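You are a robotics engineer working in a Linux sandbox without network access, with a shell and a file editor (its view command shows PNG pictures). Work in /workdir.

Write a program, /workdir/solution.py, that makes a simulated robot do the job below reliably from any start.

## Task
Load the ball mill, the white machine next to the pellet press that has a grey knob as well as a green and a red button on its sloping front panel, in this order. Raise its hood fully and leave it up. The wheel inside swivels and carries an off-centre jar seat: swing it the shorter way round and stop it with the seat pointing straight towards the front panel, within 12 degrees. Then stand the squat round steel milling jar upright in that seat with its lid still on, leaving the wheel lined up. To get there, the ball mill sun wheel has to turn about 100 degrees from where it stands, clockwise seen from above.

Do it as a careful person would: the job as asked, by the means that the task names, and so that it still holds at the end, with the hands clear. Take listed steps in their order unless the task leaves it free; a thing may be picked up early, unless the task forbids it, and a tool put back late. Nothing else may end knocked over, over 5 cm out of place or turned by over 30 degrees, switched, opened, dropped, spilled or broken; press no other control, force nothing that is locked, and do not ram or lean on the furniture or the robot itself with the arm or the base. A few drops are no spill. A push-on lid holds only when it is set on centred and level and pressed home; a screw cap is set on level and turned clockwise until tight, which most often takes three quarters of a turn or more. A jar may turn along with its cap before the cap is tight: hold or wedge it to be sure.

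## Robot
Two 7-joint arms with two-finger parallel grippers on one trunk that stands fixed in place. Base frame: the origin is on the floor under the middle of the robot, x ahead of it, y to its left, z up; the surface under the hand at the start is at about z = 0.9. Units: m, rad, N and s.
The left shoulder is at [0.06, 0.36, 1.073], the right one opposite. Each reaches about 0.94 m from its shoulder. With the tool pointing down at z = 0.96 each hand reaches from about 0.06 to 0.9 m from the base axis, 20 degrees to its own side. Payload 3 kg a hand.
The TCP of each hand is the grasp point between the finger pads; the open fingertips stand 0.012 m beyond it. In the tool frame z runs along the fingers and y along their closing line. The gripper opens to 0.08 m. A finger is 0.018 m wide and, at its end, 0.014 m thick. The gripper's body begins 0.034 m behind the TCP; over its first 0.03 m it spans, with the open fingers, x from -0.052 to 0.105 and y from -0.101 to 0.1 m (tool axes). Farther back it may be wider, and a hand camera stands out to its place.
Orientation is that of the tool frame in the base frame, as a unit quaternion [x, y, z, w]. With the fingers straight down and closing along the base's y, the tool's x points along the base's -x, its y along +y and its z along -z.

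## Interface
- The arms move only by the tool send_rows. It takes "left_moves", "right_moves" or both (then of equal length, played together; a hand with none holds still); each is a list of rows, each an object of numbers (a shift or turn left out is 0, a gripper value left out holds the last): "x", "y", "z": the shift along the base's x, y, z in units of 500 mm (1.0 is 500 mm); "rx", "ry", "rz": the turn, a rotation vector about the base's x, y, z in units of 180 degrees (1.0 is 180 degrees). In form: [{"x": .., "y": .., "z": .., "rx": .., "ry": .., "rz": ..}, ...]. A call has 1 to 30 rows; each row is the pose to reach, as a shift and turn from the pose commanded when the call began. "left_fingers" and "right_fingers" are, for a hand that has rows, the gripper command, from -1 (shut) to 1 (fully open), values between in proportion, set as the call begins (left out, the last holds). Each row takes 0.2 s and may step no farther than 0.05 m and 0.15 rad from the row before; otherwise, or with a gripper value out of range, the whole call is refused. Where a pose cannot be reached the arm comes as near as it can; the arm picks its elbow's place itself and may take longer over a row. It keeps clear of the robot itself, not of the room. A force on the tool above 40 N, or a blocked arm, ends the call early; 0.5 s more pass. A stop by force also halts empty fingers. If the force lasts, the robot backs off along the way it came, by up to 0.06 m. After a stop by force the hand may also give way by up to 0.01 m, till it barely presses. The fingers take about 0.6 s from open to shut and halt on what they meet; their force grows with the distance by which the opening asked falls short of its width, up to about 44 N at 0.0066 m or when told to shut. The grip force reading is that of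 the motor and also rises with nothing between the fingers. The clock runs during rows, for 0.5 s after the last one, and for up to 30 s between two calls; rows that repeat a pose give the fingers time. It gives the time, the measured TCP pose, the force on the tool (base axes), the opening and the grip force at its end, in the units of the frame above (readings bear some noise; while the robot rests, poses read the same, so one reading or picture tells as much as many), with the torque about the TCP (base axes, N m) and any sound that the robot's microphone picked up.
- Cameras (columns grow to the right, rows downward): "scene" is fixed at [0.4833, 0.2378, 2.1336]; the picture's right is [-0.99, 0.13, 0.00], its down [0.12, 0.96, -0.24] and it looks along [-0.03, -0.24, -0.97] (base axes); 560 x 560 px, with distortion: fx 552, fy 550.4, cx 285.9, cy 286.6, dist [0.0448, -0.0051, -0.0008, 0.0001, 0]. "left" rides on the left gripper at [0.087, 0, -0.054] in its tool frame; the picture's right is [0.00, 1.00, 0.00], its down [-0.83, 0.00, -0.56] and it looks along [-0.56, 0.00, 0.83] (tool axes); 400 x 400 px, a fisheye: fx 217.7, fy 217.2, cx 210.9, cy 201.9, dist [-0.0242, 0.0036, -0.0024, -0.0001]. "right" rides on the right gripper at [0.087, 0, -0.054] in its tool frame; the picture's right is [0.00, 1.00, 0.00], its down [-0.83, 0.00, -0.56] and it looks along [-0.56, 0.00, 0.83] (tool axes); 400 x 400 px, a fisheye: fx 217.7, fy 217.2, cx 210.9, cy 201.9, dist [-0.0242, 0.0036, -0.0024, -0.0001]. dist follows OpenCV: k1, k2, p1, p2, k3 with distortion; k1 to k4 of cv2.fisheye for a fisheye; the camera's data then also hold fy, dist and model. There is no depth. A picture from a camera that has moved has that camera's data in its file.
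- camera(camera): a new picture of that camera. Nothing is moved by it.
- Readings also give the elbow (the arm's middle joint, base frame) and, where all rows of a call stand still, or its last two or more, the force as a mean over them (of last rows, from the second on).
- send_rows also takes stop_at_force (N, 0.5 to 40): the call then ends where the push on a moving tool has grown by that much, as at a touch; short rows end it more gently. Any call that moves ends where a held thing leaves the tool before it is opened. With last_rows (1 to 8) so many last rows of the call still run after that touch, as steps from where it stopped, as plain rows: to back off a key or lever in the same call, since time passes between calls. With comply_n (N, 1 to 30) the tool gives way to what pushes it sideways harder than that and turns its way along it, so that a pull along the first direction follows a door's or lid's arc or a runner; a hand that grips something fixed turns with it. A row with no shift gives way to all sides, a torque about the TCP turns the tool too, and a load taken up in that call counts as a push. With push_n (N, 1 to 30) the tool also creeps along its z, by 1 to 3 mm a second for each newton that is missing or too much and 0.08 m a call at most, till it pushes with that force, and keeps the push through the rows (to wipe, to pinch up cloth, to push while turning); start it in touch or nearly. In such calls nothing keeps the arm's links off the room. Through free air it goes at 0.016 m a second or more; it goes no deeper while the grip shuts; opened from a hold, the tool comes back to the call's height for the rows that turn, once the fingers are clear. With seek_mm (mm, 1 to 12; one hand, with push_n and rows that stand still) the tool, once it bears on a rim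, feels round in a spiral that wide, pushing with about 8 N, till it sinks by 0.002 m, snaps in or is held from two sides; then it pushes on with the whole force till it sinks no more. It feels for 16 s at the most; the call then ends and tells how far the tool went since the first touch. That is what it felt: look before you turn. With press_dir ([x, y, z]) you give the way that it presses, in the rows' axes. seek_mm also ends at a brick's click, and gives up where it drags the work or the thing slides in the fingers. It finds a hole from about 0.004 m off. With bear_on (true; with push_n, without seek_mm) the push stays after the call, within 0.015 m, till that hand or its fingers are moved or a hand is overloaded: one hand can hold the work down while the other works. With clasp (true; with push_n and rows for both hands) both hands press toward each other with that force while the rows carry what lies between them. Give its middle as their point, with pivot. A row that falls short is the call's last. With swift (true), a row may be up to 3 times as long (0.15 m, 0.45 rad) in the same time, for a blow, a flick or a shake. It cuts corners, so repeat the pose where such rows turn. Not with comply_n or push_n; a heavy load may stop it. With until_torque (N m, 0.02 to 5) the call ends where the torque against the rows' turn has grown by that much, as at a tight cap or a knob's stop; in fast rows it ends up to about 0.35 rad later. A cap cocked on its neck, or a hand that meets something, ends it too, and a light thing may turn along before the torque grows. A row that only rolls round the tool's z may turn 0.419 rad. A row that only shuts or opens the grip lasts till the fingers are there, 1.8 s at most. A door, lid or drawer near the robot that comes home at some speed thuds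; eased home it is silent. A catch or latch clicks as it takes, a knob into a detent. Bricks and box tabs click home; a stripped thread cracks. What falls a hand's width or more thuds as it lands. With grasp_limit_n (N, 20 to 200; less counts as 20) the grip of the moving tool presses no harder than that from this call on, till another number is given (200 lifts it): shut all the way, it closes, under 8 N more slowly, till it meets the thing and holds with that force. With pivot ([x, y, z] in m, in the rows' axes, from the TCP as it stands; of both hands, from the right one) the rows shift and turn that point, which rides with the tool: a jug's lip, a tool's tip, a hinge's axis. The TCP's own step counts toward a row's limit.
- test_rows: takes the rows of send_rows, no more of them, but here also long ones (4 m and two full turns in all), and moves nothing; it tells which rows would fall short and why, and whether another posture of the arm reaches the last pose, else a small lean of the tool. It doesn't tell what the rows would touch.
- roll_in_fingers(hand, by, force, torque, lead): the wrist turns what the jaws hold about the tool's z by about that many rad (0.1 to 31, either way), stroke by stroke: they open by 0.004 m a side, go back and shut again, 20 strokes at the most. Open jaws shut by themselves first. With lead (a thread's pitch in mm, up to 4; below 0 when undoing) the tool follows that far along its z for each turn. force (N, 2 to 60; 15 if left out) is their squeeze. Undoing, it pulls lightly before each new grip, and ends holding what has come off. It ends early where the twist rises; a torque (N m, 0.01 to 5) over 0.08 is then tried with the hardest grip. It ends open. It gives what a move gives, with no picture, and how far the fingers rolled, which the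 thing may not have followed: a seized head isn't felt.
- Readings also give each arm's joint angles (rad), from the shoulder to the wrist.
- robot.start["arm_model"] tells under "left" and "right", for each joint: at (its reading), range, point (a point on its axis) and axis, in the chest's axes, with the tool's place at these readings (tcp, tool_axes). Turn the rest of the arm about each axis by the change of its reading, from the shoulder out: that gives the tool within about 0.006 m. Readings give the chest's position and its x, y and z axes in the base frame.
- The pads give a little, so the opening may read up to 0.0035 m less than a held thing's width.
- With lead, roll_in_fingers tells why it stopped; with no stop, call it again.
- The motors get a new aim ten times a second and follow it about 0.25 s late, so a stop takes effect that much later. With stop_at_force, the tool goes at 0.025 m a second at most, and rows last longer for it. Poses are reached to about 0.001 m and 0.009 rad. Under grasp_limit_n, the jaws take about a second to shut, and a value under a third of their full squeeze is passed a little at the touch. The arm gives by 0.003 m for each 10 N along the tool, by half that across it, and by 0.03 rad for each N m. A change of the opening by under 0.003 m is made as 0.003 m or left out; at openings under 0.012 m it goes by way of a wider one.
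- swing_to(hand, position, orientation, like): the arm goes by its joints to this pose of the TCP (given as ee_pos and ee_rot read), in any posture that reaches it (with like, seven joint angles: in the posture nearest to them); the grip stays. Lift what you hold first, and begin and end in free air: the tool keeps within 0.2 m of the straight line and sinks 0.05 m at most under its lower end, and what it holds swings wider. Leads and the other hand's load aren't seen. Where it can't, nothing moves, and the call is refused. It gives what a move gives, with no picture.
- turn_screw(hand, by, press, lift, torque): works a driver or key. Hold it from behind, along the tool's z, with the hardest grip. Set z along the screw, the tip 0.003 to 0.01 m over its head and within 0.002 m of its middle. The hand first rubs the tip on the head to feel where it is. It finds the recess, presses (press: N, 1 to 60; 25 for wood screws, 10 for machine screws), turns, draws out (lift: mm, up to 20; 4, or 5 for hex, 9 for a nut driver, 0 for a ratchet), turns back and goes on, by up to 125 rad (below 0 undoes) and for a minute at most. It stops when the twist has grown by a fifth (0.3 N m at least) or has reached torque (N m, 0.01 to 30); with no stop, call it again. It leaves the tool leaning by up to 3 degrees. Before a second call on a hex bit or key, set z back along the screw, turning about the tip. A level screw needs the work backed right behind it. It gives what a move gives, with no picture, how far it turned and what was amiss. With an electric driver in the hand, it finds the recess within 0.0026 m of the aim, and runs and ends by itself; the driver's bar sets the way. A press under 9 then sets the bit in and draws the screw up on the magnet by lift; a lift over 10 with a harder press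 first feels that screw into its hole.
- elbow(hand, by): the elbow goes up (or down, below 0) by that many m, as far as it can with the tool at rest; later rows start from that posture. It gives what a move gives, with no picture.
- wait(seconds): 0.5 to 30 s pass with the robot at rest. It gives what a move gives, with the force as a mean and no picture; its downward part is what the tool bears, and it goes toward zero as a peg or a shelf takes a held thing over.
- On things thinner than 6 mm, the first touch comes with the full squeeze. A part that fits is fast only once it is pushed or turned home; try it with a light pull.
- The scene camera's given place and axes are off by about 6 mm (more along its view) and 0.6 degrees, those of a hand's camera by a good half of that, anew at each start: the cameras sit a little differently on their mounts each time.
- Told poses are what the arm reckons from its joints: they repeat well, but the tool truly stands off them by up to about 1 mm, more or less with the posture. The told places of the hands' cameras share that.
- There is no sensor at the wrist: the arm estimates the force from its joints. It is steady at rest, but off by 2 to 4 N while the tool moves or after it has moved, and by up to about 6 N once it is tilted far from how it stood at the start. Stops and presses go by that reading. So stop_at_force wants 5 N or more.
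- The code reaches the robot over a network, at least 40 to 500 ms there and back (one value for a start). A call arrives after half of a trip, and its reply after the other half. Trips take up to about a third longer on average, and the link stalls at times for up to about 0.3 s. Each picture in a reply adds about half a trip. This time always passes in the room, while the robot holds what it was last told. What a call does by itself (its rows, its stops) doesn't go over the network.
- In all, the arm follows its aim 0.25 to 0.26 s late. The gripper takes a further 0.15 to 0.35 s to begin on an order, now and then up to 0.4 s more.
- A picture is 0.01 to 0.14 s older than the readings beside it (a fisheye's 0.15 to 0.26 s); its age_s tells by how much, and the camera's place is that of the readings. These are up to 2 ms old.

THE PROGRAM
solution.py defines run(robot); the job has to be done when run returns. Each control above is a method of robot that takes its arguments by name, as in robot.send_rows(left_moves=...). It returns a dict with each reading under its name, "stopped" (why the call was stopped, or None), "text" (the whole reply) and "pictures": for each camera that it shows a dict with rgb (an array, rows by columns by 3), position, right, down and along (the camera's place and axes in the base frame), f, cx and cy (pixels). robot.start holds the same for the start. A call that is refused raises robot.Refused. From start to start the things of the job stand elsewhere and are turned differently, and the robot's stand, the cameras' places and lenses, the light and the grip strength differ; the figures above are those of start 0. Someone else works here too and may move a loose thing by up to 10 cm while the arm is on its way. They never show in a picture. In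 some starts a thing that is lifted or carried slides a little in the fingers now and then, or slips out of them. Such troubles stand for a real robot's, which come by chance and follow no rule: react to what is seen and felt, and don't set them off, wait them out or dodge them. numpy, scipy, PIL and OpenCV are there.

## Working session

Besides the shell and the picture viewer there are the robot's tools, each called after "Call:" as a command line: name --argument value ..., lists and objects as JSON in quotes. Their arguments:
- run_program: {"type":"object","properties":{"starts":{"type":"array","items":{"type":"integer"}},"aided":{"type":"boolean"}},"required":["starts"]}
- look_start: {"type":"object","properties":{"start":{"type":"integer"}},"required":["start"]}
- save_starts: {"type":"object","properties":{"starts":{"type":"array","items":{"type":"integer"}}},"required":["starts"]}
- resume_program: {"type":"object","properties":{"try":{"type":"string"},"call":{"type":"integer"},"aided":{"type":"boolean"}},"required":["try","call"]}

Start 0 reads:
t: 0.0
left_ee_pos: [0.5732, 0.3603, 1.3064]
left_ee_rot: [0.0, 1.0, 0.0, 0.0]
left_ft_force: [0.0, 0.0, 0.0]
left_torque: [0.0, 0.0, 0.0]
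left_gripper_width: 0.0801
left_gripper_force: 0.1
left_joint angles: [0.01, -0.101, -0.01, 1.58, -0.002, 1.663, 0.0]
left_elbow: [0.1098, 0.3599, 1.3959]
right_ee_pos: [0.5731, -0.3593, 1.3066]
right_ee_rot: [-0.001, 1.0, 0.0, 0.0]
right_ft_force: [0.0, 0.0, 0.0]
right_torque: [0.0, 0.0, 0.0]
right_gripper_width: 0.0801
right_gripper_force: 0.1
right_joint angles: [0.002, -0.101, 0.0, 1.578, 0.0, 1.663, 0.0]
right_elbow: [0.11, -0.36, 1.3961]
chest position: [-0.0001, 0.0004, 1.0731]
chest axes: [[1.0, 0.0, 0.0], [0.0, 1.0, 0.0], [0.0, 0.0, 1.0]]
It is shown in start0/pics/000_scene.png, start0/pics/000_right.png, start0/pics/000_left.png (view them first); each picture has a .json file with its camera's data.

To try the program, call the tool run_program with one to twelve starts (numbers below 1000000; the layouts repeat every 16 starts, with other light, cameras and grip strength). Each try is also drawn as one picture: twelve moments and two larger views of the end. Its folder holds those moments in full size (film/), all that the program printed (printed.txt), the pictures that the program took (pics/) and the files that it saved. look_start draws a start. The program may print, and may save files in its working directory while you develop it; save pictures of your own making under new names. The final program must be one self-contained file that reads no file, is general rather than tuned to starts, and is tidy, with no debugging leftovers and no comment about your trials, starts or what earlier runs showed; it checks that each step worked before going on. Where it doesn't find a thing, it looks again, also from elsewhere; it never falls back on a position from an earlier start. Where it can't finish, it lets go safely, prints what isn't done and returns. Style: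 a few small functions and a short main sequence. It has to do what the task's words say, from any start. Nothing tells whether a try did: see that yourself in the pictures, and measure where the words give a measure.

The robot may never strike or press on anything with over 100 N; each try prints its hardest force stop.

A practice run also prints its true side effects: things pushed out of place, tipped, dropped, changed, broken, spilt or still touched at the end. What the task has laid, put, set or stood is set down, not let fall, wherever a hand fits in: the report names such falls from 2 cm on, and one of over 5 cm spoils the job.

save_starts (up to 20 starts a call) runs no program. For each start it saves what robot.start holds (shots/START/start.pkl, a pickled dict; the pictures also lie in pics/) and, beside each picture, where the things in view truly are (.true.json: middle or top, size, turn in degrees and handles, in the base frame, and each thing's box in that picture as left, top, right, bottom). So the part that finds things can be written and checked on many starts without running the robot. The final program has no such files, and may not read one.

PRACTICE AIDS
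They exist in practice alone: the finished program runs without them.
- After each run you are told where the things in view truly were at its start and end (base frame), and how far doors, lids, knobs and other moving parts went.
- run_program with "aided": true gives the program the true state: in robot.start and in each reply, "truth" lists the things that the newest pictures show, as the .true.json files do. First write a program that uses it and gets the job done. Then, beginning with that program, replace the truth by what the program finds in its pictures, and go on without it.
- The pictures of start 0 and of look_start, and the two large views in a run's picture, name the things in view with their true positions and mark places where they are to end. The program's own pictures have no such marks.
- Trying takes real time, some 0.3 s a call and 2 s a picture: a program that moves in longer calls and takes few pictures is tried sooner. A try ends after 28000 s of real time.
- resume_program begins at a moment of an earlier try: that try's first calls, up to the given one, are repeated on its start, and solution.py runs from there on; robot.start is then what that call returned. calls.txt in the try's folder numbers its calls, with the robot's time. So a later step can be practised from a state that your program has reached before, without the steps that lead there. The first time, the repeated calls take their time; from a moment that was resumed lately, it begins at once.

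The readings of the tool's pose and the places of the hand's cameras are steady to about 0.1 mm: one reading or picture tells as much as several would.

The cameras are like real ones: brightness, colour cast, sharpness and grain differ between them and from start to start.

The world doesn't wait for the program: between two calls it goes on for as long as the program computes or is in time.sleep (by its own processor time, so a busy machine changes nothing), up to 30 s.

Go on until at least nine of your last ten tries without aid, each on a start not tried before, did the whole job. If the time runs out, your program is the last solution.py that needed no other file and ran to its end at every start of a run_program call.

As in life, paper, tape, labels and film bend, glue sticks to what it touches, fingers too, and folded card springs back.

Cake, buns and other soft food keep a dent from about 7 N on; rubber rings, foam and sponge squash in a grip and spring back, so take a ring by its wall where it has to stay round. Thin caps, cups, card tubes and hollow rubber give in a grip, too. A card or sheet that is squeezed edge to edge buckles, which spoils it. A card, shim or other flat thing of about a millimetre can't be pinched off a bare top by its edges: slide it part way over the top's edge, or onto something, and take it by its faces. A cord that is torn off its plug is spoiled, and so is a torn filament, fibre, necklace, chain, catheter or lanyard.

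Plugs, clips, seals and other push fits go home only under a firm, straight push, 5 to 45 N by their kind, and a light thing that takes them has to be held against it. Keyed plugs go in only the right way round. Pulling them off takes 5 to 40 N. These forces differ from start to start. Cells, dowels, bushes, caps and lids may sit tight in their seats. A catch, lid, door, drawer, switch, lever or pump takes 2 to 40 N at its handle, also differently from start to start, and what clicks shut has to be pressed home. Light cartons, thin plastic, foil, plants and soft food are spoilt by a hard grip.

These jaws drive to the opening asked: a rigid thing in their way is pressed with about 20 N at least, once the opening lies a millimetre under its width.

```bash
cd /workdir; ls -laR . | head -50; cat start0/pics/*.json; nproc; free -g; python3 -V; pip list 2>/dev/null
```

```text
.:
total 16
drwxr-xr-x  4 agent agent 4096 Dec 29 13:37 .
drwxr-xr-x 22 root  root  4096 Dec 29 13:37 ..
drwxr-xr-x  2 agent agent 4096 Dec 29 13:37 pics
drwxr-xr-x  3 agent agent 4096 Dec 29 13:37 start0

./pics:
total 8
drwxr-xr-x 2 agent agent 4096 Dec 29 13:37 .
drwxr-xr-x 4 agent agent 4096 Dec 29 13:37 ..

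./start0:
total 12
drwxr-xr-x 3 agent agent 4096 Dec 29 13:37 .
drwxr-xr-x 4 agent agent 4096 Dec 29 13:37 ..
drwxr-xr-x 2 agent agent 4096 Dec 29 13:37 pics

./start0/pics:
total 872
drwxr-xr-x 2 agent agent   4096 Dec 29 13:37 .
drwxr-xr-x 3 agent agent   4096 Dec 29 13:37 ..
-rw-r--r-- 1 agent agent    272 Jan  1  1970 000_left.json
-rw-r--r-- 1 agent agent 198432 Jan  1  1970 000_left.png
-rw-r--r-- 1 agent agent    274 Jan  1  1970 000_right.json
-rw-r--r-- 1 agent agent 216351 Jan  1  1970 000_right.png
-rw-r--r-- 1 agent agent    277 Jan  1  1970 000_scene.json
-rw-r--r-- 1 agent agent 453352 Jan  1  1970 000_scene.png
{"position": [0.4862, 0.359, 1.3603], "right": [-0.0016, 1.0, -0.0011], "down": [0.8265, 0.0019, 0.563], "along": [0.563, -0.0001, -0.8265], "f": 217.7, "cx": 210.9, "cy": 201.9, "fy": 217.2, "dist": [-0.0242, 0.0036, -0.0024, -0.0001], "model": "fisheye", "age_s": 0.201}{"position": [0.4868, -0.3598, 1.3587], "right": [-0.0025, 1.0, -0.0019], "down": [0.8265, 0.0031, 0.563], "along": [0.563, -0.0002, -0.8265], "f": 217.7, "cx": 210.9, "cy": 201.9, "fy": 217.2, "dist": [-0.0242, 0.0036, -0.0024, -0.0001], "model": "fisheye", "age_s": 0.189}{"position": [0.4833, 0.2378, 2.1336], "right": [-0.9921, 0.1256, 0.0], "down": [0.1219, 0.9631, -0.2401], "along": [-0.0302, -0.2382, -0.9707], "f": 552.0, "cx": 285.9, "cy": 286.6, "fy": 550.4, "dist": [0.0448, -0.0051, -0.0008, 0.0001, 0], "model": "radial", "age_s": 0.075}2
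               total        used        free      shared  buff/cache   available
Mem:               3           0           3           0           0           3
Swap:              0           0           0
Python 3.13.15
```

View /workdir/start0/pics/000_scene.png

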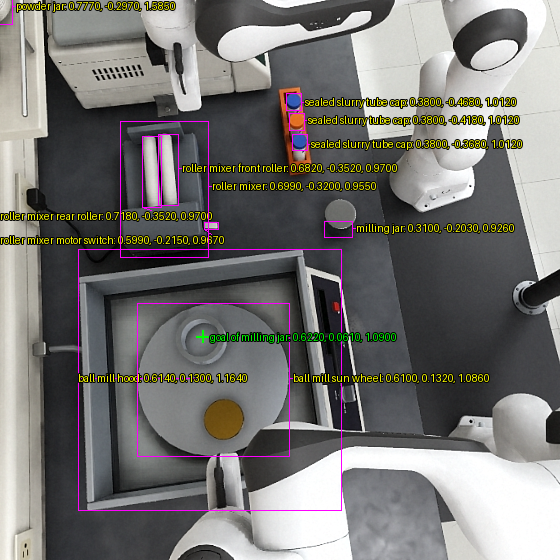

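View /workdir/start0/pics/000_right.png

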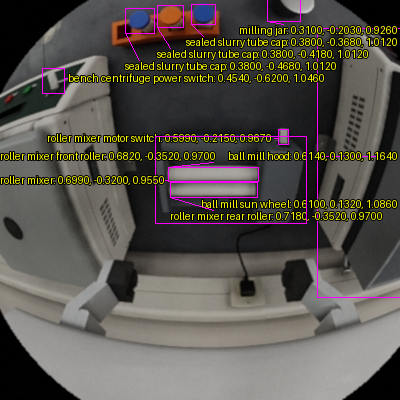

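View /workdir/start0/pics/000_left.png

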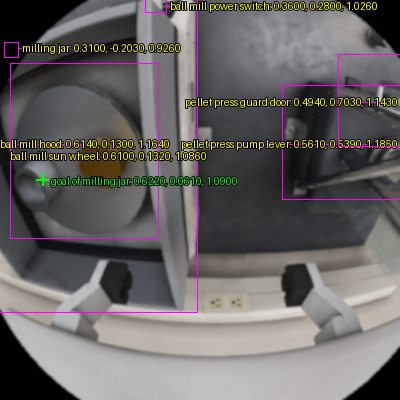

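Call:
save_starts --starts '[0,1,2,3,4,5,6,7,8,9,10,11,12,13,14,15]'

```text
shots/0: start.pkl, pics/000_scene.true.json, pics/000_right.true.json, pics/000_left.true.json
shots/1: start.pkl, pics/000_scene.true.json, pics/000_right.true.json, pics/000_left.true.json
shots/2: start.pkl, pics/000_scene.true.json, pics/000_right.true.json, pics/000_left.true.json
shots/3: start.pkl, pics/000_scene.true.json, pics/000_right.true.json, pics/000_left.true.json
shots/4: start.pkl, pics/000_scene.true.json, pics/000_right.true.json, pics/000_left.true.json
shots/5: start.pkl, pics/000_scene.true.json, pics/000_right.true.json, pics/000_left.true.json
shots/6: start.pkl, pics/000_scene.true.json, pics/000_right.true.json, pics/000_left.true.json
shots/7: start.pkl, pics/000_scene.true.json, pics/000_right.true.json, pics/000_left.true.json
shots/8: start.pkl, pics/000_scene.true.json, pics/000_right.true.json, pics/000_left.true.json
shots/9: start.pkl, pics/000_scene.true.json, pics/000_right.true.json, pics/000_left.true.json
shots/10: start.pkl, pics/000_scene.true.json, pics/000_right.true.json, pics/000_left.true.json
shots/11: start.pkl, pics/000_scene.true.json, pics/000_right.true.json, pics/000_left.true.json
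shots/12: start.pkl, pics/000_scene.true.json, pics/000_right.true.json, pics/000_left.true.json
shots/13: start.pkl, pics/000_scene.true.json, pics/000_right.true.json, pics/000_left.true.json
shots/14: start.pkl, pics/000_scene.true.json, pics/000_right.true.json, pics/000_left.true.json
shots/15: start.pkl, pics/000_scene.true.json, pics/000_right.true.json, pics/000_left.true.json
```

Call:
look_start --start 1

```text
t: 0.0
left_ee_pos: [0.5731, 0.3608, 1.3067]
left_ee_rot: [-0.001, 1.0, 0.001, 0.0]
left_ft_force: [0.0, 0.0, 0.0]
left_torque: [0.0, 0.0, 0.0]
left_gripper_width: 0.08
left_gripper_force: 0.0
left_joint angles: [0.01, -0.101, -0.01, 1.578, -0.002, 1.663, 0.002]
left_elbow: [0.1099, 0.3598, 1.3961]
right_ee_pos: [0.5732, -0.3595, 1.3059]
right_ee_rot: [-0.001, 1.0, 0.0, -0.001]
right_ft_force: [0.0, 0.0, 0.0]
right_torque: [0.0, 0.0, 0.0]
right_gripper_width: 0.08
right_gripper_force: 0.1
right_joint angles: [0.0, -0.099, 0.0, 1.58, 0.0, 1.663, 0.0]
right_elbow: [0.1099, -0.36, 1.3961]
chest position: [-0.0, 0.0, 1.073]
chest axes: [[1.0, 0.0, 0.0], [0.0, 1.0, 0.0], [0.0, 0.0, 1.0]]
pictures: runs/002_start1/pics/000_scene.png, runs/002_start1/pics/000_right.png, runs/002_start1/pics/000_left.png
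```

```bash
cd /workdir; ls shots/0 shots/0/pics; cat shots/0/pics/000_scene.true.json; echo; python3 -c "
import pickle
d=pickle.load(open('shots/0/start.pkl','rb'))
for k,v in d.items():
    if k=='pictures':
        for c,p in v.items(): print(c,{a:(b if a!='rgb' else b.shape) for a,b in p.items()})
    else: print(k,repr(v))
"
```

```text
shots/0:
pics
start.pkl

shots/0/pics:
000_left.json
000_left.png
000_left.true.json
000_right.json
000_right.png
000_right.true.json
000_scene.json
000_scene.png
000_scene.true.json
{"time_s": 0.0, "things": [{"name": "ball mill hood", "centre": [0.614, 0.13, 1.164], "handles": [[0.388, 0.13, 1.15]], "moves": "turns", "axis": [0.0, 1.0, 0.0], "pivot": [0.818, 0.13, 1.105], "now": -0.0, "shut_open": [0.0, 100.0], "box": [78, 249, 341, 510]}, {"name": "ball mill sun wheel", "centre": [0.61, 0.132, 1.086], "moves": "turns", "axis": [0.0, 0.0, 1.0], "pivot": [0.61, 0.13, 1.08], "now": 100.0, "shut_open": [0.0, 360.0], "box": [137, 303, 289, 456]}, {"name": "milling jar", "centre": [0.31, -0.203, 0.926], "size": [0.064, 0.064, 0.053], "yaw": -90.0, "tilt": 0, "foot_top_z": [0.9, 0.953], "box": [324, 221, 352, 237]}, {"name": "ball mill jar seat", "top": [0.622, 0.061, 1.09], "size": [0.068, 0.068], "yaw": 10.0}, {"name": "pellet press pump lever", "centre": [0.561, 0.539, 1.185], "handles": [[0.47, 0.538, 1.312]], "moves": "turns", "axis": [0.0, -1.0, 0.0], "pivot": [0.7, 0.54, 0.99], "now": -0.0, "shut_open": [0.0, 38.0]}, {"name": "powder jar", "centre": [0.777, -0.297, 1.585], "size": [0.06, 0.06, 0.07], "yaw": -103.0, "tilt": 0, "foot_top_z": [1.55, 1.62], "box": [-7, -6, 12, 24]}, {"name": "sealed slurry tube cap", "centre": [0.38, -0.368, 1.012], "size": [0.033, 0.033, 0.013], "yaw": -90.0, "tilt": 0, "foot_top_z": [1.005, 1.018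], "box": [292, 134, 307, 150]}, {"name": "roller mixer front roller", "centre": [0.682, -0.352, 0.97], "moves": "turns", "axis": [0.0, -1.0, 0.0], "pivot": [0.682, -0.32, 0.97], "now": 0.0, "shut_open": [0.0, 360.0], "box": [158, 134, 178, 205]}, {"name": "sealed slurry tube cap", "centre": [0.38, -0.418, 1.012], "size": [0.033, 0.033, 0.013], "yaw": -90.0, "tilt": 0, "foot_top_z": [1.005, 1.018], "box": [289, 113, 304, 130]}, {"name": "ball mill power switch", "centre": [0.36, 0.28, 1.026], "handles": [[0.351, 0.28, 1.028]], "moves": "turns", "axis": [0.0, 1.0, 0.0], "pivot": [0.374, 0.28, 1.022], "now": -0.0, "shut_open": [0.0, 36.0]}, {"name": "roller mixer rear roller", "centre": [0.718, -0.352, 0.97], "moves": "turns", "axis": [0.0, -1.0, 0.0], "pivot": [0.718, -0.32, 0.97], "now": 0.0, "shut_open": [0.0, 360.0], "box": [142, 136, 161, 207]}, {"name": "sealed slurry tube cap", "centre": [0.38, -0.468, 1.012], "size": [0.033, 0.033, 0.013], "yaw": -90.0, "tilt": 0, "foot_top_z": [1.005, 1.018], "box": [286, 93, 301, 110]}, {"name": "roller mixer motor switch", "centre": [0.599, -0.215, 0.967], "handles": [[0.59, -0.215, 0.965]], "moves": "turns", "axis": [0.0, 1.0, 0.0], "pivot": [0.613, -0.215, 0.972], "now": -0.0, "shut_open": [0.0, 36.0], "box": [204, 222, 218, 229]}, {"name": "bench centrifuge power switch", "centre": [0.454, -0.62, 1.046], "handles": [[0.446, -0.62, 1.048]], "moves": "turns", "axis": [0.0, 1.0, 0.0], "pivot": [0.469, -0.62, 1.042], "now": -0.0, "shut_open": [0.0, 36.0]}, {"name": "roller mixer", "centre": [0.699, -0.32, 0.955], "size": [0.28, 0.173, 0.11], "yaw": -90.0, "tilt": 0, "foot_top_z": [0.9, 1.01], "box": [120, 121, 208, 257]}, {"name": "pellet press guard door", "centre": [0.494, 0.703, 1.143], "handles": [[0.456, 0.597, 1.142]], "moves":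 "turns", "axis": [0.0, 0.0, -1.0], "pivot": [0.492, 0.828, 1.035], "now": 0.0, "shut_open": [0.0, 110.0]}]}
stopped None
text 't: 0.0\nleft_ee_pos: [0.5732, 0.3603, 1.3064]\nleft_ee_rot: [0.0, 1.0, 0.0, 0.0]\nleft_ft_force: [0.0, 0.0, 0.0]\nleft_torque: [0.0, 0.0, 0.0]\nleft_gripper_width: 0.0801\nleft_gripper_force: 0.1\nleft_joint angles: [0.01, -0.101, -0.01, 1.58, -0.002, 1.663, 0.0]\nleft_elbow: [0.1098, 0.3599, 1.3959]\nright_ee_pos: [0.5731, -0.3593, 1.3066]\nright_ee_rot: [-0.001, 1.0, 0.0, 0.0]\nright_ft_force: [0.0, 0.0, 0.0]\nright_torque: [0.0, 0.0, 0.0]\nright_gripper_width: 0.0801\nright_gripper_force: 0.1\nright_joint angles: [0.002, -0.101, 0.0, 1.578, 0.0, 1.663, 0.0]\nright_elbow: [0.11, -0.36, 1.3961]\nchest position: [-0.0001, 0.0004, 1.0731]\nchest axes: [[1.0, 0.0, 0.0], [0.0, 1.0, 0.0], [0.0, 0.0, 1.0]]'
t 0.0
left_ee_pos [0.5732, 0.3603, 1.3064]
left_ee_rot [0.0, 1.0, 0.0, 0.0]
left_ft_force [0.0, 0.0, 0.0]
left_torque [0.0, 0.0, 0.0]
left_gripper_width 0.0801
left_gripper_force 0.1
left_joint angles [0.01, -0.101, -0.01, 1.58, -0.002, 1.663, 0.0]
left_elbow [0.1098, 0.3599, 1.3959]
right_ee_pos [0.5731, -0.3593, 1.3066]
right_ee_rot [-0.001, 1.0, 0.0, 0.0]
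right_ft_force [0.0, 0.0, 0.0]
right_torque [0.0, 0.0, 0.0]
right_gripper_width 0.0801
right_gripper_force 0.1
right_joint angles [0.002, -0.101, 0.0, 1.578, 0.0, 1.663, 0.0]
right_elbow [0.11, -0.36, 1.3961]
chest position [-0.0001, 0.0004, 1.0731]
chest axes [[1.0, 0.0, 0.0], [0.0, 1.0, 0.0], [0.0, 0.0, 1.0]]
scene {'position': array([0.4833, 0.2378, 2.1336]), 'right': array([-0.9921,  0.1256,  0.    ]), 'down': array([ 0.1219,  0.9631, -0.2401]), 'along': array([-0.0302, -0.2382, -0.9707]), 'f': 552.0, 'cx': 285.9, 'cy': 286.6, 'fy': 550.4, 'dist': array([ 0.0448, -0.0051, -0.0008,  0.0001,  0.    ]), 'model': 'radial', 'age_s': 0.075, 'rgb': (560, 560, 3)}
right {'position': array([ 0.4868, -0.3598,  1.3587]), 'right': array([-0.0025,  1.    , -0.0019]), 'down': array([0.8265, 0.0031, 0.563 ]), 'along': array([ 5.630e-01, -2.000e-04, -8.265e-01]), 'f': 217.7, 'cx': 210.9, 'cy': 201.9, 'fy': 217.2, 'dist': array([-0.0242,  0.0036, -0.0024, -0.0001]), 'model': 'fisheye', 'age_s': 0.189, 'rgb': (400, 400, 3)}
left {'position': array([0.4862, 0.359 , 1.3603]), 'right': array([-0.0016,  1.    , -0.0011]), 'down': array([0.8265, 0.0019, 0.563 ]), 'along': array([ 5.630e-01, -1.000e-04, -8.265e-01]), 'f': 217.7, 'cx': 210.9, 'cy': 201.9, 'fy': 217.2, 'dist': array([-0.0242,  0.0036, -0.0024, -0.0001]), 'model': 'fisheye', 'age_s': 0.201, 'rgb': (400, 400, 3)}
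arm_model {'left': {'at': [0.01117, -0.10071, -0.01065, 1.579, -0.00105, 1.6633, 0.00087], 'range': [[-2.86234, 2.86234], [-1.72788, 1.72788], [-2.86234, 2.86234], [0.10472, 3.03687], [-2.86234, 2.86234], [-0.57596, 3.12414], [-3.64774, 2.07694]], 'point': [[0.06, 0.36, 0.0], [0.06, 0.36, 0.0], [0.0282, 0.3604, 0.3144], [0.1103, 0.3603, 0.3227], [0.4851, 0.3602, 0.4403], [0.4851, 0.3602, 0.4403], [0.5731, 0.3602, 0.3333]], 'axis': [[0.0, 0.0, -1.0], [0.0112, 0.9999, 0.0], [0.1005, -0.0011, -0.9949], [0.0006, 1.0, -0.0011], [-0.9957, 0.0005, -0.0924], [0.0005, 1.0, 0.0], [-0.0001, 0.0, 1.0]], 'slides': [False, False, False, False, False, False, False], 'tcp': [0.5731, 0.3602, 0.2333], 'tool_axes': [[-1.0, -0.0004, -0.0001], [-0.0004, 1.0, 0.0], [0.0001, 0.0, -1.0]]}, 'right': {'at': [0.00122, -0.10071, 0.00052, 1.57813, -0.00052, 1.66365, 0.00052], 'range': [[-2.86234, 2.86234], [-1.72788, 1.72788], [-2.86234, 2.86234], [0.10472, 3.03687], [-2.86234, 2.86234], [-0.57596, 3.12414], [-3.64774, 2.07694]], 'point': [[0.06, -0.36, 0.0], [0.06, -0.36, 0.0], [0.0282, -0.36, 0.3144], [0.1103, -0.3599, 0.3227], [0.485, -0.3592, 0.4406], [0.485, -0.3592, 0.4406], [0.573, -0.3591, 0.3336]], 'axis': [[0.0, 0.0, 1.0], [-0.0012, 1.0, 0.0], [-0.1005, -0.0001, 0.9949], [-0.0018, 1.0, -0.0001], [0.9957, 0.0018, 0.0931], [-0.0017, 1.0, -0.0006], [0.0004, -0.0006, -1.0]], 'slides': [False, False, False, False, False, False, False], 'tcp': [0.5731, -0.3592, 0.2336], 'tool_axes': [[-1.0, -0.0012, -0.0004], [-0.0012, 1.0, -0.0006], [0.0004, -0.0006, -1.0]]}}
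```

```bash
cd /workdir; mkdir -p dev; python3 -c "
from PIL import Image
for k in range(4):
    im=Image.new('RGB',(1120,1120))
    for i in range(4):
        im.paste(Image.open(f'shots/{k*4+i}/pics/000_scene.png'),((i%2)*560,(i//2)*560))
    im.save(f'dev/m{k}.png')
"
```

```text
(no output)
```

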